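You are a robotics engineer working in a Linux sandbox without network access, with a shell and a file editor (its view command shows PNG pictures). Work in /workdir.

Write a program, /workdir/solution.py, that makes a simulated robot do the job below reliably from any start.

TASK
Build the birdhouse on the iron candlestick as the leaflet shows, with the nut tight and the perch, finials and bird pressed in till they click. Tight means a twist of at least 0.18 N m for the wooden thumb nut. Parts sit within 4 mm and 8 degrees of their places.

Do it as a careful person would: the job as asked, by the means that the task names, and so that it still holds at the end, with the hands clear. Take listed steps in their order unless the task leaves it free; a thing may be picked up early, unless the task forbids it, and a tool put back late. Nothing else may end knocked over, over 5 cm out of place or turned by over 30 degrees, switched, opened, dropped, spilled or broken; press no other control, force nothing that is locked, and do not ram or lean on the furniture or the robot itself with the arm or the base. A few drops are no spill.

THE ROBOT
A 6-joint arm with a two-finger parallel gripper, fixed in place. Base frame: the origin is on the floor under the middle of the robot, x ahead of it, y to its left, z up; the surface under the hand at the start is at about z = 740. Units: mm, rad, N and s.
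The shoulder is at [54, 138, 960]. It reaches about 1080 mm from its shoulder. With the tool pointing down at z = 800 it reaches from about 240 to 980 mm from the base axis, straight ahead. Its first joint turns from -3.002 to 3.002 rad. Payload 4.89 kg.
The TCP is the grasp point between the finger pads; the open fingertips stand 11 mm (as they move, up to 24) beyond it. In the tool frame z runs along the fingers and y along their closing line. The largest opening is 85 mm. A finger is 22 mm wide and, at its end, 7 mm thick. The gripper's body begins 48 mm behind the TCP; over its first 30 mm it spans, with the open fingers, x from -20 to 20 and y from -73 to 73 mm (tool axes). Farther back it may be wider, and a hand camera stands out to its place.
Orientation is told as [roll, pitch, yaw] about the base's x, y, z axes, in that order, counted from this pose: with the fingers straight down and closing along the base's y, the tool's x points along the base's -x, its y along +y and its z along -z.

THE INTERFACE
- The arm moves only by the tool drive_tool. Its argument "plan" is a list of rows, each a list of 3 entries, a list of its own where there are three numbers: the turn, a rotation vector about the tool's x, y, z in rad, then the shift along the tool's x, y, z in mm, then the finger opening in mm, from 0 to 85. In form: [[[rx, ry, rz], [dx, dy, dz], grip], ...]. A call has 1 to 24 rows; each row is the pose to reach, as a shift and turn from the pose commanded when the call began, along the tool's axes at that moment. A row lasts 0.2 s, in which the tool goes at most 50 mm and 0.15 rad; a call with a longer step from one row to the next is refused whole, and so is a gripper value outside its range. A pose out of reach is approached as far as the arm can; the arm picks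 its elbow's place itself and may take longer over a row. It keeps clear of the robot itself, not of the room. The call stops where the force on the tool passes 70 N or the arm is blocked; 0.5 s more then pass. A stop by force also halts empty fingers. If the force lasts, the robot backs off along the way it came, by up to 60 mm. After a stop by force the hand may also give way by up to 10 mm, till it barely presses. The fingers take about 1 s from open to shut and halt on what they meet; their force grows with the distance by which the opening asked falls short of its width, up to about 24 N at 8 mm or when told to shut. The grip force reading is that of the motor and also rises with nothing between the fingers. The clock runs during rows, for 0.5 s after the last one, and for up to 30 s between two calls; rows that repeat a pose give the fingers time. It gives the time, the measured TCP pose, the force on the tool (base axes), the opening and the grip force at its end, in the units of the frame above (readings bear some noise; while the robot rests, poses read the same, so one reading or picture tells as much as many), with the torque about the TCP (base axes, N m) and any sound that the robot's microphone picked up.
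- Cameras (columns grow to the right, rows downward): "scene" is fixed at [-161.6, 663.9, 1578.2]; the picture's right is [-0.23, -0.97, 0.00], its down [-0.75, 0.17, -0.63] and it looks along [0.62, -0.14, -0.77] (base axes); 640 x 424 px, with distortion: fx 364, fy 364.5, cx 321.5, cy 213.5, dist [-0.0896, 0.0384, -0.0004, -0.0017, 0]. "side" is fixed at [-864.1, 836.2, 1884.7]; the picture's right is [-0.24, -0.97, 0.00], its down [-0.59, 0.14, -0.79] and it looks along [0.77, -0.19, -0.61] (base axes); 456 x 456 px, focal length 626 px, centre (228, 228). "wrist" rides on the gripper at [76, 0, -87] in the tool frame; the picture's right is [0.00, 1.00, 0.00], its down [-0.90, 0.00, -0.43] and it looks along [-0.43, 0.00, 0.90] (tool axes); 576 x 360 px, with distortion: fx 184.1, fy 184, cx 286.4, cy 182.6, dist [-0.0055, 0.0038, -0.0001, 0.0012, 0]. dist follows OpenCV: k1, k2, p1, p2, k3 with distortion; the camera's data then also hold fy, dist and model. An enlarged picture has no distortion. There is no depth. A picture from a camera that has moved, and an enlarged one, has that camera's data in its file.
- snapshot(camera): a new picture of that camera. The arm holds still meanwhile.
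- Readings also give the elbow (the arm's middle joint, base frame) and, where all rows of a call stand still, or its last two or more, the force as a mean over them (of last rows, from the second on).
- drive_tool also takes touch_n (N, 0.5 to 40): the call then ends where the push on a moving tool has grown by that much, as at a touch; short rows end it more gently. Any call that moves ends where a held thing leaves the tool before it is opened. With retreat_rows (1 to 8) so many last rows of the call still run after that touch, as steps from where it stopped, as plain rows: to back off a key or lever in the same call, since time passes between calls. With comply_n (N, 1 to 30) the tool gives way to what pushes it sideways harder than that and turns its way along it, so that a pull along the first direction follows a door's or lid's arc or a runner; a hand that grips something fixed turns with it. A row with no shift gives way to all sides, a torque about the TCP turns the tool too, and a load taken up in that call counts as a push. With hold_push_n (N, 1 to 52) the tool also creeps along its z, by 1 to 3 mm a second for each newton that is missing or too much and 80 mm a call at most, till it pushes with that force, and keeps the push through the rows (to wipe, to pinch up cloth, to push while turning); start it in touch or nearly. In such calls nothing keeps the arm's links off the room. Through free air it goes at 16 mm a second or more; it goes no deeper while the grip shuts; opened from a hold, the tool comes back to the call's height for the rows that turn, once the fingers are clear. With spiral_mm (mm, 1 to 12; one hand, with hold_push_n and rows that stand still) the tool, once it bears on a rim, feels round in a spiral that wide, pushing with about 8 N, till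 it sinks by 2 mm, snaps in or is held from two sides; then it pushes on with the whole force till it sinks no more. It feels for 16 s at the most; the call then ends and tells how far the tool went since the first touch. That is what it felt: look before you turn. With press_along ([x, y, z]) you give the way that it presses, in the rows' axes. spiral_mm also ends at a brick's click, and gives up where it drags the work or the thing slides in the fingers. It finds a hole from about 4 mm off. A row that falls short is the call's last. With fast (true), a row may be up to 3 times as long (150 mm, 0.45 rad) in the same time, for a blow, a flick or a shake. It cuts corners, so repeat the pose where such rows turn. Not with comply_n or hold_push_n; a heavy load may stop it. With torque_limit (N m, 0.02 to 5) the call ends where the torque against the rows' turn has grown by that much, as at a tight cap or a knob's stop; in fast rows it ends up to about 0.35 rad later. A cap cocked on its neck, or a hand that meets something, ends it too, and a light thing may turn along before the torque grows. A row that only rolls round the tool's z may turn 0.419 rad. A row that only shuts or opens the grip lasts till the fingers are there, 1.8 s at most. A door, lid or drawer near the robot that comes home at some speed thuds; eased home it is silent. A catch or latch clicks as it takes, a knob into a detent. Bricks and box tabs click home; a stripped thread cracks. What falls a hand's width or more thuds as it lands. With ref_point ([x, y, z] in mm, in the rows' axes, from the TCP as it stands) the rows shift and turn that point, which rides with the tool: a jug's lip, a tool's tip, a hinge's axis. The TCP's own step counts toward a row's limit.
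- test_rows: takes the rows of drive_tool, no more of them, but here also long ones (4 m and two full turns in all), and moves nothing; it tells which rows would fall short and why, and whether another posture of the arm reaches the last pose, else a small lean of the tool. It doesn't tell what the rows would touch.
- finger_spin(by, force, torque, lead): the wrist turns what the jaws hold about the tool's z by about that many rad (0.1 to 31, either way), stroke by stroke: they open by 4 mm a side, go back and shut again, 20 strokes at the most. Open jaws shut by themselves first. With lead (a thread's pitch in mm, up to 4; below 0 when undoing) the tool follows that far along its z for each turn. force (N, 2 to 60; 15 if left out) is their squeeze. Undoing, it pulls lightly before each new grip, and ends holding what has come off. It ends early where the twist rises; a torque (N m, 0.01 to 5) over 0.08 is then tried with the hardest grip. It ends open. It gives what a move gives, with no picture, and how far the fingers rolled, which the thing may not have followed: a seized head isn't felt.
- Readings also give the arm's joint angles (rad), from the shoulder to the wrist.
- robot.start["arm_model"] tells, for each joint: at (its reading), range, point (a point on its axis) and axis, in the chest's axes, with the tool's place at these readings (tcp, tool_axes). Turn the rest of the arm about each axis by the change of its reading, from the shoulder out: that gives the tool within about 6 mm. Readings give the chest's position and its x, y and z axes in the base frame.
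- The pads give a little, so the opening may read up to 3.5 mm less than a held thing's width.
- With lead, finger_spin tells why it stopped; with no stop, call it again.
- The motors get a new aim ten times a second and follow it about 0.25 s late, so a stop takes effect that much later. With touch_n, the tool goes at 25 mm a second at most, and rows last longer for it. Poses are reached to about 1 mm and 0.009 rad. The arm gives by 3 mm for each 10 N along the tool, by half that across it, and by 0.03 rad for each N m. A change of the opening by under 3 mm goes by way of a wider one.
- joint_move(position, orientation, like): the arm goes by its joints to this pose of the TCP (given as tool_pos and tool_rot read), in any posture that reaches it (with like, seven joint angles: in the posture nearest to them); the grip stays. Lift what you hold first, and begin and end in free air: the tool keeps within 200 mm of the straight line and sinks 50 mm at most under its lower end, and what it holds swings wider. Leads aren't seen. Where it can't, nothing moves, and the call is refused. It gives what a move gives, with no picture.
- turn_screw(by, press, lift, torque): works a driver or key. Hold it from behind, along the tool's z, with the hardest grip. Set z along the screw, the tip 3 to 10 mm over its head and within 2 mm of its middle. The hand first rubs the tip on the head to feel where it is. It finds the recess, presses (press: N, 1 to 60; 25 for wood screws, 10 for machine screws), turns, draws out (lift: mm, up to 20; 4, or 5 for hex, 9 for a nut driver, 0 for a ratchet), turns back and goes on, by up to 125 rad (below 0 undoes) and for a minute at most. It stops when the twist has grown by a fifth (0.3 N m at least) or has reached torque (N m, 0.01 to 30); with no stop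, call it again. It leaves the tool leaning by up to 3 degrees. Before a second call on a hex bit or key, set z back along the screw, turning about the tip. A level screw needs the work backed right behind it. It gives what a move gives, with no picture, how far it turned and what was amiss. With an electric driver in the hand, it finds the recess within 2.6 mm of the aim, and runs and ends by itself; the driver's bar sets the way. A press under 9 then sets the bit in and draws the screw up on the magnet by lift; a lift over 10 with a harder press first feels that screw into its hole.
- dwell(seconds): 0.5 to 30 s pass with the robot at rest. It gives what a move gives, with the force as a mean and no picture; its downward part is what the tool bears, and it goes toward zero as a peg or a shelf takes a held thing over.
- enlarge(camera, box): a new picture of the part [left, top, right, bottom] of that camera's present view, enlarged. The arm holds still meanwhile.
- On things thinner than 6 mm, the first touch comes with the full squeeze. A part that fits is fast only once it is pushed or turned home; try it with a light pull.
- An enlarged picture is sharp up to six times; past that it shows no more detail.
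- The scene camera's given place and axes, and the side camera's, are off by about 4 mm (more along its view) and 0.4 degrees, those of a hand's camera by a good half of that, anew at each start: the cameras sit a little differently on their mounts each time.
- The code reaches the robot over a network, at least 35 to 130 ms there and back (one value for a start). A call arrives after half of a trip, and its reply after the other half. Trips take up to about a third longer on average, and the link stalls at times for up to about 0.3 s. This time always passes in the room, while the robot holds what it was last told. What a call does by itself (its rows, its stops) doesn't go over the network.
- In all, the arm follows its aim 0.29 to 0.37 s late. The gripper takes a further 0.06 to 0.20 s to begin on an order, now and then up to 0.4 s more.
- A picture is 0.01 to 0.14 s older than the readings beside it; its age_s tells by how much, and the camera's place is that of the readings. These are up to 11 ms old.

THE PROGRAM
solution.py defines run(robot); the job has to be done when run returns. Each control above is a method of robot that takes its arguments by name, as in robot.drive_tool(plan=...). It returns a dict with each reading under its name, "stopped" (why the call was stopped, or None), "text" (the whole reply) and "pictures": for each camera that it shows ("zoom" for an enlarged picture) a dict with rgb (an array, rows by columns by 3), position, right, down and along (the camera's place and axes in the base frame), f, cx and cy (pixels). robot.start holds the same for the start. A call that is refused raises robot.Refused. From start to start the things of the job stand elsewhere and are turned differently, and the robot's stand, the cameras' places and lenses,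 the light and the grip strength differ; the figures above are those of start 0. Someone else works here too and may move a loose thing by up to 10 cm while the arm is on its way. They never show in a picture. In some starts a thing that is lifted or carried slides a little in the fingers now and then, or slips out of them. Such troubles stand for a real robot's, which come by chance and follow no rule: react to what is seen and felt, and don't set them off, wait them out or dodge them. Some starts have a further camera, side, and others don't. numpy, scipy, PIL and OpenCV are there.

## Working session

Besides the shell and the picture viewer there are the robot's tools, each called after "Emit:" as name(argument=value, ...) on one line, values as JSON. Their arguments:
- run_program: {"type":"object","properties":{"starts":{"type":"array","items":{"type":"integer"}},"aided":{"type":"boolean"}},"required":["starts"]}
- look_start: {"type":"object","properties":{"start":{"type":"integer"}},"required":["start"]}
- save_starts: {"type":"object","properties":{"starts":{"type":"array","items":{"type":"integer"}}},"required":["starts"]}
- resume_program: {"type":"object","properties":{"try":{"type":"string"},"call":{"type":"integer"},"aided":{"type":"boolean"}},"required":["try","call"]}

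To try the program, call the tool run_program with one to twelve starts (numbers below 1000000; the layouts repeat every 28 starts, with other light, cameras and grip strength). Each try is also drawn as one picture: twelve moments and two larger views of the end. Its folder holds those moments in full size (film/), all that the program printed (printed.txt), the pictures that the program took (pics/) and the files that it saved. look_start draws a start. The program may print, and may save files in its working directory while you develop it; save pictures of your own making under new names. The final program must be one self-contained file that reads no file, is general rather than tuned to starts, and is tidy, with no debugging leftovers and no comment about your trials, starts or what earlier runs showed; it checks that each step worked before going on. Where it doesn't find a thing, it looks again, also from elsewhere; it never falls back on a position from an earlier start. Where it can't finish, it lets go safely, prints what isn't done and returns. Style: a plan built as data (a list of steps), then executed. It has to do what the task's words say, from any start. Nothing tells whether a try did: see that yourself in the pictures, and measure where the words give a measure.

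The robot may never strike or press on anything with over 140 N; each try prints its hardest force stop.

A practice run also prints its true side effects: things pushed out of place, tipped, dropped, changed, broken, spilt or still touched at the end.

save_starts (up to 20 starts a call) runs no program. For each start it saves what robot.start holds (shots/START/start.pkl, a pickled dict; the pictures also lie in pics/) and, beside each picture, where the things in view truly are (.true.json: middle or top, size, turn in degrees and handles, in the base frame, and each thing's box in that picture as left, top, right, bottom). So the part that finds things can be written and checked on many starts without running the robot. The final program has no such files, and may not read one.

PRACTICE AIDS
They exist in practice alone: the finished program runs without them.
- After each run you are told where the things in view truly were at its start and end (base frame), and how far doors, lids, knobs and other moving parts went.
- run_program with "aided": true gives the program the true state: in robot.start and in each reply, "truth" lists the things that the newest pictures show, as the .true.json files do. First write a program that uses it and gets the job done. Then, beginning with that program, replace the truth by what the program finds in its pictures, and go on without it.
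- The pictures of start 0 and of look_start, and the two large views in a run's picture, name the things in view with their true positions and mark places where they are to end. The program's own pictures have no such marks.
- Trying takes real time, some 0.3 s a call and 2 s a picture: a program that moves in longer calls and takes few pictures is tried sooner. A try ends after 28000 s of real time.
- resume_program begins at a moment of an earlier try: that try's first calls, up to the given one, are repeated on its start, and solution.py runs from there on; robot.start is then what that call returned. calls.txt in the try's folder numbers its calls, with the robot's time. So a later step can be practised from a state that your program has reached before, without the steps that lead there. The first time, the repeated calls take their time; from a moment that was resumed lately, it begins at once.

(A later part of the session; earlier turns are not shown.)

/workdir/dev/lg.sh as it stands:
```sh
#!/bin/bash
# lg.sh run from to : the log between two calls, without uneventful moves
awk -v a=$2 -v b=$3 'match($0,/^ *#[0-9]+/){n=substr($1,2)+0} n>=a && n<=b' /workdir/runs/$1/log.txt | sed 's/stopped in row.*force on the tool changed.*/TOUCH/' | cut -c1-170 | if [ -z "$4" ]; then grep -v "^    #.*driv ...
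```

Emit:
run_program(starts=[112,114,93,117,118,119,120,121,122,123,124,125])

```text
start 112: the program ran to its end; ended at 1169 s after 705 calls; force stops 0; side effects: none; picture: runs/034_start112/film.png
truly, at the start (base frame, mm): iron candlestick middle [453.0, 491.0, 787.0], turned -29.0 degrees; birdhouse floor middle [267.0, 565.0, 753.0], turned -39.0 degrees; plain back gable middle [273.0, 825.0, 815.0], turned -49.0 degrees; front gable middle [367.0, 716.0, 816.0], turned -49.0 degrees; side wall middle [606.0, 518.0, 784.0], turned -41.0 degrees; side wall middle [688.0, 448.0, 784.0], turned -41.0 degrees; birdhouse roof middle [501.0, 308.0, 786.0], turned -132.0 degrees; fence picket middle [688.0, 313.0, 773.0], turned -42.0 degrees; fence picket middle [722.0, 350.0, 773.0], turned -42.0 degrees; fence picket middle [756.0, 387.0, 773.0], turned -42.0 degrees; fence picket middle [724.0, 281.0, 773.0], turned -42.0 degrees; fence picket middle [757.0, 317.0, 773.0], turned -42.0 degrees; fence picket middle [791.0, 354.0, 773.0], turned -42.0 degrees; wooden thumb nut middle [498.0, 632.0, 749.0], turned -141.0 degrees; pine perch middle [103.0, 710.0, 777.0], turned -72.0 degrees; ridge finial middle [179.0, 735.0, 774.0], turned -72.0 degrees
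truly, at the end (base frame, mm): iron candlestick middle [453.0, 491.0, 787.0], turned -29.0 degrees; birdhouse floor middle [442.0, 471.0, 828.0], turned -29.0 degrees; plain back gable middle [472.0, 526.0, 882.0], turned 151.0 degrees; front gable middle [434.0, 456.0, 882.0], turned -29.0 degrees; side wall middle [489.0, 472.0, 865.0], turned 61.0 degrees; side wall middle [418.0, 510.0, 865.0], turned 61.0 degrees; birdhouse roof middle [454.0, 492.0, 929.0], turned -28.0 degrees; fence picket middle [425.0, 399.0, 844.0], turned -29.0 degrees; fence picket middle [444.0, 388.0, 844.0], turned -28.0 degrees; fence picket middle [463.0, 378.0, 844.0], turned -29.0 degrees; fence picket middle [391.0, 417.0, 844.0], turned 152.0 degrees; fence picket middle [372.0, 427.0, 844.0], turned 151.0 degrees; fence picket middle [353.0, 438.0, 844.0], turned 152.0 degrees; wooden thumb nut middle [453.0, 491.0, 836.0], turned -149.0 degrees; pine perch middle [423.0, 435.0, 867.0], turned 151.0 degrees; ridge finial middle [430.0, 448.0, 986.0], turned -148.0 degrees
The birdhouse is built.
calls 705 real 2010

start 114: the program ran to its end; ended at 1349 s after 773 calls; force stops 0; side effects: none; picture: runs/034_start114/film.png
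truly, at the start (base frame, mm): iron candlestick middle [633.0, 570.0, 787.0], turned -56.0 degrees; birdhouse floor middle [389.0, 611.0, 753.0], turned 31.0 degrees; plain back gable middle [420.0, 837.0, 815.0], turned -42.0 degrees; front gable middle [527.0, 741.0, 816.0], turned -42.0 degrees; side wall middle [770.0, 459.0, 784.0], turned -44.0 degrees; side wall middle [847.0, 383.0, 784.0], turned -44.0 degrees; birdhouse roof middle [610.0, 321.0, 786.0], turned 144.0 degrees; fence picket middle [686.0, 163.0, 773.0], turned -23.0 degrees; fence picket middle [706.0, 209.0, 773.0], turned -23.0 degrees; fence picket middle [726.0, 255.0, 773.0], turned -23.0 degrees; fence picket middle [730.0, 144.0, 773.0], turned -23.0 degrees; fence picket middle [750.0, 190.0, 773.0], turned -23.0 degrees; fence picket middle [770.0, 236.0, 773.0], turned -23.0 degrees; wooden thumb nut middle [481.0, 486.0, 749.0], turned -117.0 degrees; pine perch middle [237.0, 738.0, 777.0], turned -31.0 degrees; ridge finial middle [278.0, 807.0, 774.0], turned -31.0 degrees
truly, at the end (base frame, mm): iron candlestick middle [633.0, 569.0, 787.0], turned -55.0 degrees; birdhouse floor middle [614.0, 557.0, 828.0], turned -55.0 degrees; plain back gable middle [666.0, 592.0, 882.0], turned 125.0 degrees; front gable middle [600.0, 547.0, 882.0], turned -55.0 degrees; side wall middle [656.0, 536.0, 865.0], turned 34.0 degrees; side wall middle [611.0, 602.0, 865.0], turned 34.0 degrees; birdhouse roof middle [633.0, 569.0, 929.0], turned 125.0 degrees; fence picket middle [567.0, 500.0, 844.0], turned -56.0 degrees; fence picket middle [545.0, 532.0, 844.0], turned 125.0 degrees; fence picket middle [532.0, 550.0, 844.0], turned 124.0 degrees; fence picket middle [579.0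, 482.0, 844.0], turned -55.0 degrees; fence picket middle [591.0, 464.0, 844.0], turned 125.0 degrees; fence picket middle [520.0, 568.0, 844.0], turned 125.0 degrees; wooden thumb nut middle [633.0, 569.0, 836.0], turned -156.0 degrees; pine perch middle [581.0, 534.0, 867.0], turned -56.0 degrees; ridge finial middle [592.0, 541.0, 986.0], turned -86.0 degrees
#257 travel Trouble the perch slipped out
#286 found perch at [355. 691. 747.] up [ 1.   -0.    0.05] in None
#481 travel Trouble the picket 2 slipped out
#509 found picket 2 at [733. 179. 761.] up [ 0.  1. -0.] in None
The birdhouse is built.
calls 773 real 2230

start 93: the program ran to its end; ended at 1141 s after 692 calls; force stops 0; side effects: none; picture: runs/034_start93/film.png
truly, at the start (base frame, mm): iron candlestick middle [528.0, 719.0, 787.0], turned 84.0 degrees; birdhouse floor middle [258.0, 674.0, 753.0], turned -56.0 degrees; plain back gable middle [326.0, 993.0, 815.0], turned -46.0 degrees; front gable middle [427.0, 890.0, 816.0], turned -46.0 degrees; side wall middle [660.0, 610.0, 784.0], turned -29.0 degrees; side wall middle [754.0, 557.0, 784.0], turned -29.0 degrees; birdhouse roof middle [571.0, 424.0, 786.0], turned -10.0 degrees; fence picket middle [682.0, 301.0, 773.0], turned -37.0 degrees; fence picket middle [712.0, 340.0, 773.0], turned -37.0 degrees; fence picket middle [742.0, 380.0, 773.0], turned -37.0 degrees; fence picket middle [720.0, 272.0, 773.0], turned -37.0 degrees; fence picket middle [750.0, 311.0, 773.0], turned -37.0 degrees; fence picket middle [780.0, 351.0, 773.0], turned -37.0 degrees; wooden thumb nut middle [416.0, 491.0, 749.0], turned 129.0 degrees; pine perch middle [148.0, 830.0, 777.0], turned -42.0 degrees; ridge finial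 middle [202.0, 889.0, 774.0], turned -42.0 degrees
truly, at the end (base frame, mm): iron candlestick middle [528.0, 719.0, 787.0], turned 84.0 degrees; birdhouse floor middle [526.0, 696.0, 828.0], turned -6.0 degrees; plain back gable middle [532.0, 758.0, 882.0], turned 174.0 degrees; front gable middle [525.0, 679.0, 882.0], turned -6.0 degrees; side wall middle [568.0, 715.0, 865.0], turned -96.0 degrees; side wall middle [489.0, 723.0, 865.0], turned 84.0 degrees; birdhouse roof middle [528.0, 718.0, 929.0], turned -6.0 degrees; fence picket middle [538.0, 623.0, 844.0], turned -6.0 degrees; fence picket middle [560.0, 621.0, 844.0], turned -5.0 degrees; fence picket middle [582.0, 618.0, 844.0], turned -5.0 degrees; fence picket middle [500.0, 627.0, 844.0], turned 174.0 degrees; fence picket middle [478.0, 629.0, 844.0], turned 174.0 degrees; fence picket middle [457.0, 631.0, 844.0], turned -6.0 degrees; wooden thumb nut middle [528.0, 719.0, 836.0], turned 140.0 degrees; pine perch middle [522.0, 656.0, 867.0], turned 174.0 degrees; ridge finial middle [524.0, 668.0, 986.0], turned -69.0 degrees
#102 drag gable rack [-30. -29.]
The birdhouse is built.
calls 692 real 1915

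start 117: the program ran to its end; ended at 1196 s after 652 calls; force stops 0; side effects: none; picture: runs/034_start117/film.png
truly, at the start (base frame, mm): iron candlestick middle [475.0, 669.0, 787.0], turned -45.0 degrees; birdhouse floor middle [321.0, 766.0, 753.0], turned -140.0 degrees; plain back gable middle [367.0, 934.0, 815.0], turned -44.0 degrees; front gable middle [470.0, 833.0, 816.0], turned -44.0 degrees; side wall middle [648.0, 687.0, 784.0], turned -39.0 degrees; side wall middle [732.0, 620.0, 784.0], turned -39.0 degrees; birdhouse roof middle [581.0, 520.0, 786.0], turned 133.0 degrees; fence picket middle [602.0, 354.0, 773.0], turned -54.0 degrees; fence picket middle [643.0, 384.0, 773.0], turned -54.0 degrees; fence picket middle [683.0, 414.0, 773.0], turned -54.0 degrees; fence picket middle [631.0, 316.0, 773.0], turned -54.0 degrees; fence picket middle [671.0, 345.0, 773.0], turned -54.0 degrees; fence picket middle [711.0, 375.0, 773.0], turned -54.0 degrees; wooden thumb nut middle [184.0, 709.0, 749.0], turned 51.0 degrees; pine perch middle [107.0, 875.0, 777.0], turned -75.0 degrees; ridge finial middle [185.0, 895.0, 774.0], turned -75.0 degrees
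truly, at the end (base frame, mm): iron candlestick middle [475.0, 669.0, 787.0], turned -45.0 degrees; birdhouse floor middle [459.0, 654.0, 828.0], turned -45.0 degrees; plain back gable middle [503.0, 697.0, 882.0], turned 135.0 degrees; front gable middle [447.0, 641.0, 883.0], turned -45.0 degrees; side wall middle [504.0, 642.0, 865.0], turned 45.0 degrees; side wall middle [447.0, 698.0, 865.0], turned -135.0 degrees; birdhouse roof middle [475.0, 669.0, 929.0], turned 135.0 degrees; fence picket middle [422.0, 590.0, 844.0], turned -45.0 degrees; fence picket middle [437.0, 574.0, 844.0], turned -44.0 degrees; fence picket middle [453.0, 559.0, 844.0], turned -45.0 degrees; fence picket middle [395.0, 617.0, 844.0], turned 135.0 degrees; fence picket middle [379.0, 632.0, 844.0], turned 135.0 degrees; fence picket middle [364.0, 647.0, 844.0], turned 135.0 degrees; wooden thumb nut middle [475.0, 669.0, 836.0], turned -15.0 degrees; pine perch middle [431.0, 625.0, 867.0], turned -45.0 degrees; ridge finial middle [439.0, 634.0, 987.0], turned -104.0 degrees
The birdhouse is built.
calls 652 real 1898

start 118: the program ran to its end; ended at 1430 s after 815 calls; force stops 0; side effects: none; picture: runs/034_start118/film.png
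truly, at the start (base frame, mm): iron candlestick middle [577.0, 507.0, 787.0], turned -166.0 degrees; birdhouse floor middle [396.0, 608.0, 753.0], turned -52.0 degrees; plain back gable middle [595.0, 832.0, 815.0], turned -20.0 degrees; front gable middle [731.0, 783.0, 816.0], turned -20.0 degrees; side wall middle [779.0, 542.0, 784.0], turned -50.0 degrees; side wall middle [849.0, 460.0, 784.0], turned -50.0 degrees; birdhouse roof middle [714.0, 387.0, 786.0], turned 52.0 degrees; fence picket middle [744.0, 226.0, 773.0], turned -37.0 degrees; fence picket middle [774.0, 266.0, 773.0], turned -37.0 degrees; fence picket middle [804.0, 306.0, 773.0], turned -37.0 degrees; fence picket middle [783.0, 197.0, 773.0], turned -37.0 degrees; fence picket middle [813.0, 237.0, 773.0], turned -37.0 degrees; fence picket middle [843.0, 277.0, 773.0], turned -37.0 degrees; wooden thumb nut middle [645.0, 298.0, 749.0], turned -145.0 degrees; pine perch middle [328.0, 788.0, 777.0], turned -38.0 degrees; ridge finial middle [378.0, 850.0, 774.0], turned -38.0 degrees
truly, at the end (base frame, mm): iron candlestick middle [576.0, 506.0, 787.0], turned -170.0 degrees; birdhouse floor middle [554.0, 503.0, 828.0], turned -80.0 degrees; plain back gable middle [616.0, 514.0, 882.0], turned 100.0 degrees; front gable middle [538.0, 500.0, 883.0], turned -80.0 degrees; side wall middle [584.0, 468.0, 865.0], turned 10.0 degrees; side wall middle [570.0, 547.0, 865.0], turned 10.0 degrees; birdhouse roof middle [578.0, 507.0, 929.0], turned 100.0 degrees; fence picket middle [488.0, 472.0, 844.0], turned -80.0 degrees; fence picket middle [492.0, 450.0, 844.0], turned -80.0 degrees; fence picket middle [495.0, 429.0, 844.0], turned -80.0 degrees; fence picket middle [481.0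, 510.0, 844.0], turned -81.0 degrees; fence picket middle [477.0, 531.0, 844.0], turned 100.0 degrees; fence picket middle [473.0, 552.0, 844.0], turned 100.0 degrees; wooden thumb nut middle [576.0, 506.0, 836.0], turned -134.0 degrees; pine perch middle [515.0, 496.0, 867.0], turned -80.0 degrees; ridge finial middle [529.0, 498.0, 987.0], turned -50.0 degrees
#42 travel Trouble the floor slipped out
#68 found floor at [395. 609. 753.] up [-0. -0.  1.] in None
#133 drag gable rack [-14. -39.]
The birdhouse is built.
calls 815 real 2320

start 119: the program ran to its end; ended at 1311 s after 764 calls; force stops 0; side effects: none; picture: runs/034_start119/film.png
truly, at the start (base frame, mm): iron candlestick middle [433.0, 551.0, 787.0], turned 19.0 degrees; birdhouse floor middle [366.0, 749.0, 753.0], turned -137.0 degrees; plain back gable middle [365.0, 983.0, 815.0], turned -36.0 degrees; front gable middle [482.0, 898.0, 816.0], turned -36.0 degrees; side wall middle [708.0, 622.0, 784.0], turned -45.0 degrees; side wall middle [784.0, 545.0, 784.0], turned -45.0 degrees; birdhouse roof middle [627.0, 495.0, 786.0], turned -128.0 degrees; fence picket middle [672.0, 344.0, 773.0], turned -36.0 degrees; fence picket middle [702.0, 384.0, 773.0], turned -36.0 degrees; fence picket middle [731.0, 424.0, 773.0], turned -36.0 degrees; fence picket middle [711.0, 315.0, 773.0], turned -36.0 degrees; fence picket middle [740.0, 356.0, 773.0], turned -36.0 degrees; fence picket middle [770.0, 396.0, 773.0], turned -36.0 degrees; wooden thumb nut middle [166.0, 748.0, 749.0], turned -42.0 degrees; pine perch middle [206.0, 839.0, 777.0], turned -32.0 degrees; ridge finial middle [247.0, 907.0, 774.0], turned -32.0 degrees
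truly, at the end (base frame, mm): iron candlestick middle [433.0, 551.0, 787.0], turned 19.0 degrees; birdhouse floor middle [412.0, 544.0, 828.0], turned -71.0 degrees; plain back gable middle [471.0, 564.0, 882.0], turned 109.0 degrees; front gable middle [396.0, 538.0, 883.0], turned -71.0 degrees; side wall middle [447.0, 513.0, 865.0], turned 19.0 degrees; side wall middle [421.0, 589.0, 865.0], turned 19.0 degrees; birdhouse roof middle [435.0, 551.0, 929.0], turned -71.0 degrees; fence picket middle [351.0, 502.0, 844.0], turned 109.0 degrees; fence picket middle [358.0, 482.0, 844.0], turned -71.0 degrees; fence picket middle [366.0, 461.0, 844.0], turned 109.0 degrees; fence picket middle [339.0, 538.0, 844.0], turned -71.0 degrees; fence picket middle [331.0, 559.0, 844.0], turned 109.0 degrees; fence picket middle [324.0, 580.0, 844.0], turned 109.0 degrees; wooden thumb nut middle [433.0, 551.0, 836.0], turned -99.0 degrees; pine perch middle [375.0, 530.0, 867.0], turned -71.0 degrees; ridge finial middle [388.0, 535.0, 987.0], turned -41.0 degrees
#93 drag gable rack [-25. -34.]
#434 set Trouble the picket 5 does not go in
The birdhouse is built.
calls 764 real 2165

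start 120: the program ran to its end; ended at 1264 s after 762 calls; force stops 0; side effects: none; picture: runs/034_start120/film.png
truly, at the start (base frame, mm): iron candlestick middle [619.0, 684.0, 787.0], turned 127.0 degrees; birdhouse floor middle [354.0, 674.0, 753.0], turned 139.0 degrees; plain back gable middle [366.0, 950.0, 815.0], turned -49.0 degrees; front gable middle [460.0, 840.0, 816.0], turned -49.0 degrees; side wall middle [788.0, 574.0, 784.0], turned -58.0 degrees; side wall middle [845.0, 482.0, 784.0], turned -58.0 degrees; birdhouse roof middle [653.0, 458.0, 786.0], turned -125.0 degrees; fence picket middle [709.0, 292.0, 773.0], turned -36.0 degrees; fence picket middle [738.0, 332.0, 773.0], turned -36.0 degrees; fence picket middle [767.0, 373.0, 773.0], turned -36.0 degrees; fence picket middle [747.0, 264.0, 773.0], turned -36.0 degrees; fence picket middle [777.0, 304.0, 773.0], turned -36.0 degrees; fence picket middle [806.0, 345.0, 773.0], turned -36.0 degrees; wooden thumb nut middle [540.0, 387.0, 749.0], turned -119.0 degrees; pine perch middle [174.0, 791.0, 777.0], turned -29.0 degrees; ridge finial middle [213.0, 861.0, 774.0], turned -29.0 degrees
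truly, at the end (base frame, mm): iron candlestick middle [618.0, 684.0, 787.0], turned 127.0 degrees; birdhouse floor middle [600.0, 670.0, 828.0], turned -53.0 degrees; plain back gable middle [650.0, 708.0, 882.0], turned 127.0 degrees; front gable middle [586.0, 660.0, 883.0], turned -53.0 degrees; side wall middle [594.0, 717.0, 865.0], turned -143.0 degrees; side wall middle [643.0, 653.0, 865.0], turned 37.0 degrees; birdhouse roof middle [618.0, 684.0, 929.0], turned -53.0 degrees; fence picket middle [555.0, 612.0, 844.0], turned -52.0 degrees; fence picket middle [568.0, 594.0, 844.0], turned -53.0 degrees; fence picket middle [582.0, 577.0, 844.0], turned -53.0 degrees; fence picket middle [532.0, 642.0, 844.0], turned 128.0 degrees; fence picket middle [519.0, 660.0, 844.0], turned 127.0 degrees; fence picket middle [505.0, 677.0, 844.0], turned 127.0 degrees; wooden thumb nut middle [618.0, 684.0, 836.0], turned -90.0 degrees; pine perch middle [568.0, 646.0, 867.0], turned -53.0 degrees; ridge finial middle [578.0, 654.0, 987.0], turned -83.0 degrees
#69 pick Trouble the nut could not be grasped
#97 found nut at [509. 435. 748.] up [-0.  0.  1.] in None
The birdhouse is built.
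calls 762 real 2046

start 121: the program ran to its end; ended at 1553 s after 868 calls; force stops 0; side effects: none; picture: runs/034_start121/film.png
truly, at the start (base frame, mm): iron candlestick middle [528.0, 719.0, 787.0], turned 84.0 degrees; birdhouse floor middle [258.0, 674.0, 753.0], turned -56.0 degrees; plain back gable middle [326.0, 993.0, 815.0], turned -46.0 degrees; front gable middle [427.0, 890.0, 816.0], turned -46.0 degrees; side wall middle [660.0, 610.0, 784.0], turned -29.0 degrees; side wall middle [754.0, 558.0, 784.0], turned -29.0 degrees; birdhouse roof middle [571.0, 425.0, 786.0], turned -10.0 degrees; fence picket middle [681.0, 301.0, 773.0], turned -37.0 degrees; fence picket middle [712.0, 341.0, 773.0], turned -37.0 degrees; fence picket middle [742.0, 380.0, 773.0], turned -37.0 degrees; fence picket middle [720.0, 272.0, 773.0], turned -37.0 degrees; fence picket middle [750.0, 312.0, 773.0], turned -37.0 degrees; fence picket middle [780.0, 351.0, 773.0], turned -37.0 degrees; wooden thumb nut middle [416.0, 491.0, 749.0], turned 129.0 degrees; pine perch middle [148.0, 830.0, 777.0], turned -42.0 degrees; ridge finial middle [202.0, 889.0, 774.0], turned -42.0 degrees
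truly, at the end (base frame, mm): iron candlestick middle [528.0, 719.0, 787.0], turned 84.0 degrees; birdhouse floor middle [525.0, 697.0, 828.0], turned -6.0 degrees; plain back gable middle [532.0, 759.0, 882.0], turned 174.0 degrees; front gable middle [524.0, 680.0, 882.0], turned -6.0 degrees; side wall middle [568.0, 716.0, 865.0], turned -96.0 degrees; side wall middle [488.0, 724.0, 865.0], turned 84.0 degrees; birdhouse roof middle [528.0, 721.0, 929.0], turned -6.0 degrees; fence picket middle [537.0, 624.0, 844.0], turned -6.0 degrees; fence picket middle [560.0, 622.0, 844.0], turned -6.0 degrees; fence picket middle [581.0, 620.0, 844.0], turned -6.0 degrees; fence picket middle [500.0, 628.0, 844.0], turned 174.0 degrees; fence picket middle [477.0, 629.0, 844.0], turned 174.0 degrees; fence picket middle [456.0, 632.0, 844.0], turned -6.0 degrees; wooden thumb nut middle [528.0, 719.0, 836.0], turned 85.0 degrees; pine perch middle [522.0, 657.0, 867.0], turned 174.0 degrees; ridge finial middle [523.0, 671.0, 986.0], turned -96.0 degrees
#99 drag gable rack [-30. -29.]
#500 travel Trouble the picket 1 slipped out
#528 found picket 1 at [672. 510. 743.] up [-0.  1. -0.] in None
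#579 found picket 1 at [327. 680. 743.] up [-0.  1.  0.] in None
The birdhouse is built.
calls 868 real 2557

start 122: the program ran to its end; ended at 1174 s after 711 calls; force stops 0; side effects: none; picture: runs/034_start122/film.png
truly, at the start (base frame, mm): iron candlestick middle [606.0, 619.0, 787.0], turned -76.0 degrees; birdhouse floor middle [344.0, 593.0, 753.0], turned -63.0 degrees; plain back gable middle [388.0, 894.0, 815.0], turned -26.0 degrees; front gable middle [518.0, 831.0, 816.0], turned -26.0 degrees; side wall middle [761.0, 557.0, 784.0], turned -46.0 degrees; side wall middle [836.0, 479.0, 784.0], turned -46.0 degrees; birdhouse roof middle [542.0, 334.0, 786.0], turned -45.0 degrees; fence picket middle [626.0, 208.0, 773.0], turned -42.0 degrees; fence picket middle [660.0, 245.0, 773.0], turned -42.0 degrees; fence picket middle [693.0, 282.0, 773.0], turned -42.0 degrees; fence picket middle [662.0, 176.0, 773.0], turned -42.0 degrees; fence picket middle [695.0, 213.0, 773.0], turned -42.0 degrees; fence picket middle [729.0, 250.0, 773.0], turned -42.0 degrees; wooden thumb nut middle [531.0, 483.0, 749.0], turned 120.0 degrees; pine perch middle [181.0, 709.0, 777.0], turned -40.0 degrees; ridge finial middle [232.0, 771.0, 774.0], turned -40.0 degrees
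truly, at the end (base frame, mm): iron candlestick middle [605.0, 618.0, 787.0], turned -80.0 degrees; birdhouse floor middle [584.0, 614.0, 828.0], turned -80.0 degrees; plain back gable middle [645.0, 625.0, 882.0], turned 100.0 degrees; front gable middle [567.0, 611.0, 883.0], turned -80.0 degrees; side wall middle [613.0, 578.0, 865.0], turned 10.0 degrees; side wall middle [600.0, 657.0, 865.0], turned 10.0 degrees; birdhouse roof middle [605.0, 617.0, 929.0], turned -80.0 degrees; fence picket middle [517.0, 583.0, 844.0], turned -80.0 degrees; fence picket middle [521.0, 561.0, 844.0], turned -80.0 degrees; fence picket middle [524.0, 539.0, 844.0], turned -79.0 degrees; fence picket middle [510.0, 620.0, 844.0], turned 100.0 degrees; fence picket middle [506.0, 642.0, 844.0], turned 100.0 degrees; fence picket middle [502.0, 663.0, 844.0], turned 100.0 degrees; wooden thumb nut middle [605.0, 618.0, 836.0], turned 127.0 degrees; pine perch middle [544.0, 607.0, 867.0], turned -80.0 degrees; ridge finial middle [556.0, 609.0, 987.0], turned -81.0 degrees
#94 drag gable rack [-18. -38.]
The birdhouse is built.
calls 711 real 1956

start 123: the program ran to its end; ended at 2766 s after 1405 calls; force stops 0; side effects: none; picture: runs/034_start123/film.png
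truly, at the start (base frame, mm): iron candlestick middle [542.0, 590.0, 787.0], turned 126.0 degrees; birdhouse floor middle [296.0, 679.0, 753.0], turned -67.0 degrees; plain back gable middle [319.0, 927.0, 815.0], turned -52.0 degrees; front gable middle [407.0, 813.0, 816.0], turned -52.0 degrees; side wall middle [723.0, 519.0, 784.0], turned -52.0 degrees; side wall middle [790.0, 434.0, 784.0], turned -52.0 degrees; birdhouse roof middle [541.0, 348.0, 786.0], turned -127.0 degrees; fence picket middle [669.0, 172.0, 773.0], turned -8.0 degrees; fence picket middle [675.0, 221.0, 773.0], turned -8.0 degrees; fence picket middle [682.0, 271.0, 773.0], turned -8.0 degrees; fence picket middle [716.0, 165.0, 773.0], turned -8.0 degrees; fence picket middle [723.0, 215.0, 773.0], turned -8.0 degrees; fence picket middle [729.0, 264.0, 773.0], turned -8.0 degrees; wooden thumb nut middle [364.0, 530.0, 749.0], turned 29.0 degrees; pine perch middle [130.0, 800.0, 777.0], turned -47.0 degrees; ridge finial middle [189.0, 854.0, 774.0], turned -47.0 degrees
truly, at the end (base frame, mm): iron candlestick middle [554.0, 599.0, 787.0], turned 125.0 degrees; birdhouse floor middle [536.0, 586.0, 828.0], turned -55.0 degrees; plain back gable middle [518.0, 574.0, 882.0], turned 125.0 degrees; front gable middle [587.0, 622.0, 882.0], turned 125.0 degrees; side wall middle [578.0, 567.0, 865.0], turned 35.0 degrees; side wall middle [532.0, 632.0, 865.0], turned 35.0 degrees; birdhouse roof middle [541.0, 348.0, 786.0], turned -127.0 degrees; fence picket middle [669.0, 172.0, 773.0], turned -8.0 degrees; fence picket middle [675.0, 221.0, 773.0], turned -8.0 degrees; fence picket middle [682.0, 271.0, 773.0], turned -8.0 degrees; fence picket middle [716.0, 165.0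, 773.0], turned -8.0 degrees; fence picket middle [723.0, 215.0, 773.0], turned -8.0 degrees; fence picket middle [729.0, 264.0, 773.0], turned -8.0 degrees; wooden thumb nut middle [554.0, 599.0, 836.0], turned 37.0 degrees; pine perch middle [302.0, 664.0, 747.0], turned -49.0 degrees; ridge finial middle [189.0, 855.0, 774.0], turned -48.0 degrees
#26 calibrate Trouble the floor has been moved
#74 travel Trouble the floor slipped out
#102 found floor at [466. 738. 760.] up [ 0.29  0.   -0.96] in None
#157 found floor at [303. 663. 753.] up [-0. -0.  1.] in None
#178 travel Trouble the floor slipped out
#205 found floor at [323. 642. 753.] up [-0. -0.  1.] in None
#225 travel Trouble the floor slipped out
#252 found floor at [447. 618. 777.] up [-0.51 -0.   -0.86] in None
#266 travel Trouble the floor slipped out
#294 found floor at [448. 603. 778.] up [-0.52 -0.   -0.85] in None
#345 found floor at [297. 669. 816.] up [1. 0. 0.] in None
#421 pick Trouble the back gable has been moved
#421 drag gable rack [-33. -26.]
#439 drag Trouble the gable rack has been moved
#443 pick Trouble the back gable has been moved
#447 locate Trouble the back gable is not to be found
#499 found back gable at [467. 864. 757.] up [ 0.   -0.98 -0.22] in None
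#523 set Trouble the arm falls short
#535 set Trouble the arm falls short
#576 found back gable at [301. 674. 748.] up [ 0. -1. -0.] in None
#589 travel Trouble the back gable slipped out
#615 found back gable at [301. 661. 748.] up [ 0. -1. -0.] in None
#640 set Trouble the arm falls short
#652 set Trouble the arm falls short
#693 found back gable at [301. 674. 748.] up [ 0. -1. -0.] in None
#757 found back gable at [304. 657. 787.] up [-0.71  0.   -0.71] in None
#796 pick Trouble the front gable has been moved
#821 examine Trouble the front gable cannot be made out in the fingers
#974 set Trouble the perch does not go in
#1028 click Trouble the perch does not click
#1119 set Trouble the perch does not go in
#1155 click Trouble the perch does not click
#1221 click Trouble the perch does not click
#1267 set Trouble the perch does not go in
#1278 travel Trouble the hand was stopped on its way
#1316 found perch at [298. 660. 747.] up [1.   0.   0.05] in None
#1356 click Trouble the perch does not click
#1387 click Trouble the perch does not click
Stopped: the perch does not click.
Not done: the nut, the perch, a picket, a picket, a picket, a picket, a picket, a picket, the roof, a finial, a finial, the bird.
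calls 1404 real 4146

start 124: the program ran to its end; ended at 1284 s after 751 calls; force stops 0; side effects: none; picture: runs/034_start124/film.png
truly, at the start (base frame, mm): iron candlestick middle [566.0, 632.0, 787.0], turned -145.0 degrees; birdhouse floor middle [291.0, 574.0, 753.0], turned 76.0 degrees; plain back gable middle [329.0, 863.0, 815.0], turned -33.0 degrees; front gable middle [450.0, 786.0, 816.0], turned -33.0 degrees; side wall middle [687.0, 508.0, 784.0], turned -40.0 degrees; side wall middle [769.0, 438.0, 784.0], turned -40.0 degrees; birdhouse roof middle [580.0, 363.0, 786.0], turned 167.0 degrees; fence picket middle [709.0, 207.0, 773.0], turned -16.0 degrees; fence picket middle [722.0, 255.0, 773.0], turned -16.0 degrees; fence picket middle [736.0, 303.0, 773.0], turned -16.0 degrees; fence picket middle [755.0, 194.0, 773.0], turned -16.0 degrees; fence picket middle [769.0, 242.0, 773.0], turned -16.0 degrees; fence picket middle [782.0, 290.0, 773.0], turned -16.0 degrees; wooden thumb nut middle [478.0, 451.0, 749.0], turned -74.0 degrees; pine perch middle [139.0, 761.0, 777.0], turned -55.0 degrees; ridge finial middle [205.0, 806.0, 774.0], turned -55.0 degrees
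truly, at the end (base frame, mm): iron candlestick middle [567.0, 631.0, 787.0], turned -145.0 degrees; birdhouse floor middle [548.0, 618.0, 828.0], turned -55.0 degrees; plain back gable middle [599.0, 654.0, 882.0], turned 125.0 degrees; front gable middle [534.0, 609.0, 882.0], turned -55.0 degrees; side wall middle [590.0, 599.0, 865.0], turned 35.0 degrees; side wall middle [544.0, 664.0, 865.0], turned 35.0 degrees; birdhouse roof middle [567.0, 631.0, 929.0], turned 125.0 degrees; fence picket middle [501.0, 562.0, 844.0], turned -55.0 degrees; fence picket middle [479.0, 593.0, 844.0], turned 125.0 degrees; fence picket middle [466.0, 610.0, 844.0], turned 125.0 degrees; fence picket middle [513.0, 544.0, 844.0], turned -55.0 degrees; fence picket middle [526.0, 525.0, 844.0], turned -55.0 degrees; fence picket middle [454.0, 629.0, 844.0], turned 125.0 degrees; wooden thumb nut middle [567.0, 631.0, 836.0], turned -51.0 degrees; pine perch middle [515.0, 596.0, 867.0], turned -55.0 degrees; ridge finial middle [526.0, 603.0, 987.0], turned -55.0 degrees
#44 travel Trouble the floor slipped out
#72 found floor at [291. 575. 753.] up [ 0. -0.  1.] in None
#519 set Trouble the picket 2 does not go in
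The birdhouse is built.
calls 751 real 2092

start 125: the program ran to its end; ended at 1543 s after 900 calls; force stops 0; side effects: none; picture: runs/034_start125/film.png
truly, at the start (base frame, mm): iron candlestick middle [588.0, 650.0, 787.0], turned -174.0 degrees; birdhouse floor middle [340.0, 670.0, 753.0], turned -136.0 degrees; plain back gable middle [411.0, 922.0, 815.0], turned -55.0 degrees; front gable middle [494.0, 804.0, 816.0], turned -55.0 degrees; side wall middle [760.0, 555.0, 784.0], turned -51.0 degrees; side wall middle [828.0, 472.0, 784.0], turned -51.0 degrees; birdhouse roof middle [571.0, 340.0, 786.0], turned 121.0 degrees; fence picket middle [712.0, 270.0, 773.0], turned -47.0 degrees; fence picket middle [748.0, 304.0, 773.0], turned -47.0 degrees; fence picket middle [785.0, 338.0, 773.0], turned -47.0 degrees; fence picket middle [745.0, 235.0, 773.0], turned -47.0 degrees; fence picket middle [781.0, 269.0, 773.0], turned -47.0 degrees; fence picket middle [818.0, 303.0, 773.0], turned -47.0 degrees; wooden thumb nut middle [188.0, 646.0, 749.0], turned -73.0 degrees; pine perch middle [203.0, 839.0, 777.0], turned -70.0 degrees; ridge finial middle [278.0, 865.0, 774.0], turned -70.0 degrees
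truly, at the end (base frame, mm): iron candlestick middle [588.0, 650.0, 787.0], turned -174.0 degrees; birdhouse floor middle [566.0, 648.0, 828.0], turned -83.0 degrees; plain back gable middle [628.0, 654.0, 882.0], turned 96.0 degrees; front gable middle [549.0, 646.0, 882.0], turned -84.0 degrees; side wall middle [594.0, 610.0, 865.0], turned -174.0 degrees; side wall middle [585.0, 690.0, 865.0], turned 6.0 degrees; birdhouse roof middle [589.0, 650.0, 929.0], turned 96.0 degrees; fence picket middle [497.0, 620.0, 844.0], turned -83.0 degrees; fence picket middle [500.0, 599.0, 844.0], turned -83.0 degrees; fence picket middle [502.0, 577.0, 844.0], turned -83.0 degrees; fence picket middle [493.0, 659.0, 844.0], turned 97.0 degrees; fence picket middle [490.0, 680.0, 844.0], turned 96.0 degrees; fence picket middle [488.0, 702.0, 844.0], turned 96.0 degrees; wooden thumb nut middle [588.0, 650.0, 836.0], turned -94.0 degrees; pine perch middle [526.0, 643.0, 867.0], turned 97.0 degrees; ridge finial middle [539.0, 645.0, 986.0], turned -87.0 degrees
#241 travel Trouble the wall 2 slipped out
#269 found wall 2 at [654. 480. 743.] up [0. 1. 0.] in None
#323 set Trouble the wall 2 does not go in
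The birdhouse is built.
calls 900 real 2452
```

```bash
cd /workdir && dev/lg.sh 034_start123 0 900 | grep -v "^    #" | grep -v "snug\|settle" | cut -c1-130 | head -150
```

```text
  v0 search gable rack ok 0.74 0.74 | 361.7 872.5 1.7 / 0.3 -0.1 -52.6
  v0 search wall rack ok 0.75 0.75 0.75 0.75 0.71 | 756.0 479.2 -0.2 / -0.1 -0.1 -51.9
  v0 search leaflet ok 0.88 0.88 0.68 0.68 0.59 | 802.9 543.7 2.9 / -0.5 0.1 -51.3
  v0 search floor ok 0.64 0.64 | 316.6 693.2 0.5 / 0.4 0.2 -67.0
  v0 search candlestick ok 0.63 0.63 0.63 0.63 0.63 | 543.0 594.9 -0.9 / 0.1 -0.0 35.4
  v0 search roof ok 0.75 0.75 0.73 0.73 | 540.6 351.4 0.6 / 0.2 0.2 53.1
  v0 search picket rack ok 0.76 0.76 0.76 | 698.6 220.7 -0.4 / -0.3 0.1 172.2
  v0 search tray ok 0.65 0.65 | 176.4 813.1 3.4 / 0.0 -0.0 -47.6
  v0 search nut ok 0.87 0.88 0.88 0.87 0.87 | 363.9 533.9 0.5 / 0.0 -0.0 -13.1
  !! calibrate Trouble the floor has been moved
  v0 search gable rack ok 0.74 0.74 | 361.9 871.9 1.2 / 0.2 -0.1 -52.6
  v0 search wall rack ok 0.76 0.76 0.76 0.76 | 756.3 478.7 -0.3 / -0.2 -0.1 -51.9
  v0 search leaflet ok 0.89 0.89 0.67 0.67 0.57 | 803.1 543.1 2.8 / -0.6 0.1 -51.3
  v0 search floor ok 0.64 0.64 | 316.8 692.7 0.1 / 0.3 0.2 -67.0
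  v0 search candlestick ok 0.64 0.64 0.64 0.64 0.64 | 543.3 594.3 -1.0 / 0.0 -0.1 35.3
  v0 search roof ok 0.72 0.72 0.70 0.70 | 540.8 350.8 0.8 / 0.1 0.2 53.1
  v0 search picket rack ok 0.77 0.77 | 698.8 220.1 -0.0 / -0.2 0.2 172.2
  v0 search tray ok 0.65 0.65 | 176.7 812.6 3.0 / -0.0 -0.1 -47.6
  v0 search nut ok 0.86 0.86 0.86 0.86 0.86 | 364.1 533.3 0.4 / 0.0 -0.0 11.1
  aim 0.75
  v0 calibrate leaflet ok 0.88 0.88 | 2.8 -1.7 2.7 / -0.5 -0.2 0.1
  mount -2.7 -3.2 -1.4 / -0.1 0.0 -0.2 table 740.0 fixed -2.1 1.9 -4.5 / -0.1 0.1 0.1
STEP 0 call 54
PICK floor -> candlestick cost 0.2 off 0 lean 0 w71 play 0 real 499
  v1 locate floor ok 0.78 0.78 | -0.2 -0.2 0.3 / -0.0 -0.0 0.0
  v2 pick floor ok 0.82 | -0.4 0.2 -0.2 / -0.1 0.0 0.1
  v4 examine floor ok 0.82 | 0.3 -0.4 0.2 / 0.1 -0.0 0.2
  !! travel Trouble the floor slipped out
RECOVER floor 460.9 702.4 939.0 / -0.3 -0.0 -81.7
  v8 pin_down floor ok 0.67 0.65 0.57 0.29 0.27 | 0.1 -0.1 0.1 / -0.0 -0.0 -0.0
  v16 pin_down gable rack FAIL 0.17 0.17 | 0.0 0.0 0.0 / -0.0 0.0 -0.0
  v20 pin_down candlestick ok 0.56 0.57 | -0.3 -0.7 0.3 / 0.1 0.1 -0.1
RECOVERED found floor at [466. 738. 760.] up [ 0.29  0.   -0.96] in None
PICK floor -> None cost 3.3 off 17 lean 0 w71 play 0 real 611
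  v21 locate floor ok 0.72 0.72 | -0.2 -0.3 -0.3 / 0.0 -0.0 0.0
  v22 pick floor ok 0.76 | -0.1 0.4 0.2 / 0.3 -0.1 -0.0
  v24 examine floor ok 0.77 | -0.1 -0.2 0.2 / 0.2 0.1 -0.1
  lined up for None
  left 0.6 -0.5 0.5 / -0.3 -0.1 -0.3
RECOVER floor 280.2 663.3 747.3 / -123.9 123.3 -7.6
  v28 pin_down floor ok 0.65 0.65 0.26 | -0.4 -0.0 1.7 / 0.3 0.7 -0.2
  v36 pin_down tray ok 0.56 0.57 | 0.1 0.4 0.1 / -0.0 -0.0 0.1
  v40 pin_down gable rack FAIL 0.46 0.46 | 0.0 0.0 0.0 / -0.0 0.0 -0.0
RECOVERED found floor at [303. 663. 753.] up [-0. -0.  1.] in None
PICK floor -> candlestick cost 0.2 off 0 lean -0 w71 play 0 real 768
  v41 locate floor ok 0.74 0.74 | 0.1 0.2 0.1 / -0.0 -0.1 -0.1
  v42 pick floor ok 0.76 | -0.1 0.3 -0.0 / -0.3 -0.0 -0.3
  v44 examine floor ok 0.79 | -0.1 -0.4 0.1 / 0.3 0.0 0.2
  !! travel Trouble the floor slipped out
RECOVER floor 314.1 661.0 908.1 / 0.1 -0.0 42.1
  v48 pin_down floor ok 0.71 0.70 0.32 | 0.1 -0.0 0.0 / -0.1 0.2 -0.1
  v56 pin_down nut ok 0.71 0.71 | 0.0 0.2 -0.1 / -0.0 -0.0 -0.0
RECOVERED found floor at [323. 642. 753.] up [-0. -0.  1.] in None
PICK floor -> candlestick cost 0.2 off 0 lean -0 w71 play 0 real 875
  v57 locate floor ok 0.74 0.74 | 0.2 -0.1 0.0 / -0.1 -0.0 -0.0
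  v58 pick floor ok 0.74 | -0.1 0.4 -0.1 / -0.1 -0.0 -0.0
  v60 examine floor ok 0.80 | -0.0 -0.4 -0.1 / 0.3 -0.2 -0.3
  !! travel Trouble the floor slipped out
RECOVER floor 468.5 651.8 911.6 / 0.2 0.1 -4.0
  v64 pin_down floor ok 0.73 0.66 0.36 0.25 | -0.2 0.2 0.1 / -0.1 0.0 0.0
  v72 pin_down gable rack FAIL 0.30 0.30 | 0.0 0.0 0.0 / -0.0 0.0 -0.0
  v76 pin_down candlestick ok 0.63 0.63 | 0.0 0.1 0.1 / -0.0 -0.0 0.2
  v80 pin_down nut ok 0.68 0.68 | 0.3 -0.1 -0.0 / 0.0 -0.0 0.0
RECOVERED found floor at [447. 618. 777.] up [-0.51 -0.   -0.86] in None
PICK floor -> None cost 5.9 off 15 lean 0 w71 play 0 real 1004
  v81 locate floor ok 0.70 0.70 | 0.4 0.1 0.0 / -0.0 0.1 -0.0
  v82 pick floor ok 0.65 | 0.0 0.0 0.1 / -0.0 -0.0 0.1
  !! travel Trouble the floor slipped out
RECOVER floor 451.0 640.3 831.4 / 16.9 148.8 -4.6
  v86 pin_down floor ok 0.75 0.72 0.35 | -0.2 0.2 -12.2 / -0.1 -180.0 -0.1
  v94 pin_down candlestick ok 0.63 0.63 | -0.3 0.2 -0.3 / 0.0 0.0 0.1
  v98 pin_down nut FAIL 0.21 0.25 | 0.0 0.0 0.0 / -0.0 -0.0 0.0
RECOVERED found floor at [448. 603. 778.] up [-0.52 -0.   -0.85] in None
PICK floor -> None cost 5.8 off 14 lean 0 w71 play 0 real 1120
  v99 locate floor ok 0.69 0.69 | 0.1 -0.2 0.1 / -0.0 -0.0 -0.0
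  v100 pick floor ok 0.62 | 0.0 0.6 -0.3 / -0.1 -0.0 0.1
  v102 examine floor ok 0.84 | -0.1 -0.4 0.0 / 0.2 -0.1 0.2
  lined up for None
  left -0.0 0.6 0.9 / -0.0 0.0 0.0
RECOVER floor 322.0 675.4 816.0 / 35.2 84.9 -35.1
  v106 pin_down floor ok 0.75 0.75 0.58 | -0.5 -0.1 -0.3 / -0.1 -0.1 -0.0
RECOVERED found floor at [297. 669. 816.] up [1. 0. 0.] in None
PICK floor -> candlestick cost 2.5 off 75 lean -0 w71 play 0 real 1252
  v111 locate floor ok 0.61 0.61 | -0.2 0.3 0.4 / -0.1 0.0 0.0
  v112 pick floor ok 0.49 | 0.1 -0.4 -0.2 / 0.1 0.1 0.0
  v114 examine floor ok 0.86 | -0.1 -0.4 -0.4 / 0.4 -0.0 -0.1
  v115 locate candlestick ok 0.48 0.48 | -0.4 -0.4 -0.2 / 0.0 0.0 -0.1
  v116 refine candlestick FAIL 0.43 | 0.0 0.0 0.0 / -0.0 -0.0 0.0
  lined up for candlestick
  left 0.3 -0.1 0.4 / -0.1 -0.1 0.2
  v117 check floor ok 0.82 0.82 | 0.3 -0.0 0.8 / -0.1 -0.0 -0.2
  check True 0.8 0.2
STEP 1 call 382
PICK nut -> floor cost 2.1 off 0 lean -0 w34 play 0 real 1348
  v118 locate nut FAIL 0.18 | 0.0 0.0 0.0 / -0.0 -0.0 0.0
  v119 locate nut ok 0.18 0.83 | -2.8 -8.2 0.0 / -0.0 0.0 -1.7
  v120 pick nut ok 0.74 | -0.1 -0.1 -0.0 / 0.3 0.4 -0.0
  v122 examine nut ok 0.93 | -0.0 0.0 -0.3 / 0.1 0.8 -0.0
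  v123 locate candlestick ok 0.66 0.66 | 0.2 0.2 -0.3 / 0.0 0.0 -0.0
  v124 refine candlestick ok 0.71 | -0.4 -0.2 0.0 / -0.0 -0.0 0.0
  lined up for floor
  v125 check nut ok 0.84 0.84 | -0.0 -0.2 -0.7 / -0.0 0.0 -0.0
  check True 0.7 0.0
STEP 2 call 416
PICK back gable -> floor cost 2.2 off 30 lean 0 w12 play 0 real 1644
  v126 locate gable rack FAIL 0.33 0.33 | 0.0 0.0 0.0 / -0.0 0.0 -0.0
  v127 locate gable rack FAIL 0.33 0.33 | 0.0 0.0 0.0 / -0.0 0.0 -0.0
  v128 search gable rack ok 0.48 0.48 | -143.4 -1.0 0.1 / -0.0 -0.0 0.1
  !! pick Trouble the back gable has been moved
DRAG gable rack [-33. -26.  -0.] off 30
  v129 locate gable rack FAIL 0.21 0.21 | 0.0 0.0 0.0 / 0.0 -0.0 0.0
  v130 locate gable rack FAIL 0.21 0.21 | 0.0 0.0 0.0 / 0.0 -0.0 0.0
  v131 search gable rack FAIL  | 0.0 0.0 0.0 / 0.0 -0.0 0.0
  v132 take_stock gable rack FAIL 0.13 0.13 0.12 | 0.0 0.0 0.0 / 0.0 -0.0 0.0
  v133 search gable rack FAIL  | 0.0 0.0 0.0 / 0.0 -0.0 0.0
  v134 search gable rack FAIL  | 0.0 0.0 0.0 / 0.0 -0.0 0.0
  v135 search gable rack ok 0.46 0.46 | 143.4 0.6 -0.2 / 0.0 -0.0 -0.1
  !! drag Trouble the gable rack has been moved
PICK back gable -> floor cost 2.2 off 30 lean 0 w12 play 0 real 1706
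  v136 locate gable rack FAIL 0.36 0.36 | 0.0 0.0 0.0 / 0.0 -0.0 -0.0
  v137 locate gable rack FAIL 0.36 0.36 | 0.0 0.0 0.0 / 0.0 -0.0 -0.0
  v138 search gable rack ok 0.43 0.43 | -143.9 -0.8 0.1 / -0.1 0.0 0.2
  !! pick Trouble the back gable has been moved
PICK back gable -> floor cost 7.4 off 42 lean 11 w13 play 0 real 1721
  v139 locate back gable FAIL 0.00 | 0.0 0.0 0.0 / 0.0 -0.0 0.0
  v140 locate back gable FAIL 0.00 0.00 | 0.0 0.0 0.0 / 0.0 -0.0 0.0
  v141 search back gable FAIL  | 0.0 0.0 0.0 / 0.0 -0.0 0.0
  !! locate Trouble the back gable is not to be found
RECOVER back gable 228.4 1038.6 759.5 / -0.0 -0.0 -52.3
  v145 pin_down back gable ok 0.75 0.73 0.41 0.32 | 0.1 0.1 0.1 / 0.2 -0.1 -0.5
  v153 pin_down gable rack FAIL 0.33 0.32 | 0.0 0.0 0.0 / 0.0 -0.0 0.0
RECOVERED found back gable at [467. 864. 757.] up [ 0.   -0.98 -0.22] in None
PICK back gable -> None cost 6.4 off 19 lean -0 w50 play 0 real 1900
  v154 locate back gable ok 0.84 0.84 | 0.0 0.2 0.0 / 0.1 0.2 0.1
  v155 pick back gable ok 0.75 | 0.1 -0.2 0.4 / 0.3 -0.2 0.1
  v157 examine back gable ok 0.73 | 0.2 -0.4 -0.9 / -0.3 -0.5 0.1
  lined up for None
  !! set Trouble the arm falls short
  v159 examine back gable ok 0.81 | -0.0 0.1 0.4 / -0.1 -0.2 0.0
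  lined up for None
  !! set Trouble the arm falls short
  v161 examine back gable ok 0.81 | -0.0 0.0 0.1 / 0.0 -0.0 -0.1
  lined up for None
  left -0.3 -0.6 0.5 / 0.0 -0.2 -0.1
RECOVER back gable 300.7 618.8 751.6 / -90.0 -0.2 0.1
  v165 pin_down back gable ok 0.80 0.59 0.51 0.39 | 0.3 0.7 0.0 / 0.3 -0.0 -0.4
RECOVERED found back gable at [301. 674. 748.] up [ 0. -1. -0.] in None
PICK back gable -> None cost 6.6 off 32 lean -0 w50 play 0 real 2096
  v170 locate back gable ok 0.79 0.79 | -0.1 -0.0 0.7 / -0.1 0.0 -0.0
  v171 pick back gable ok 0.66 | -0.2 -0.2 0.1 / 0.0 -0.0 -0.0
```

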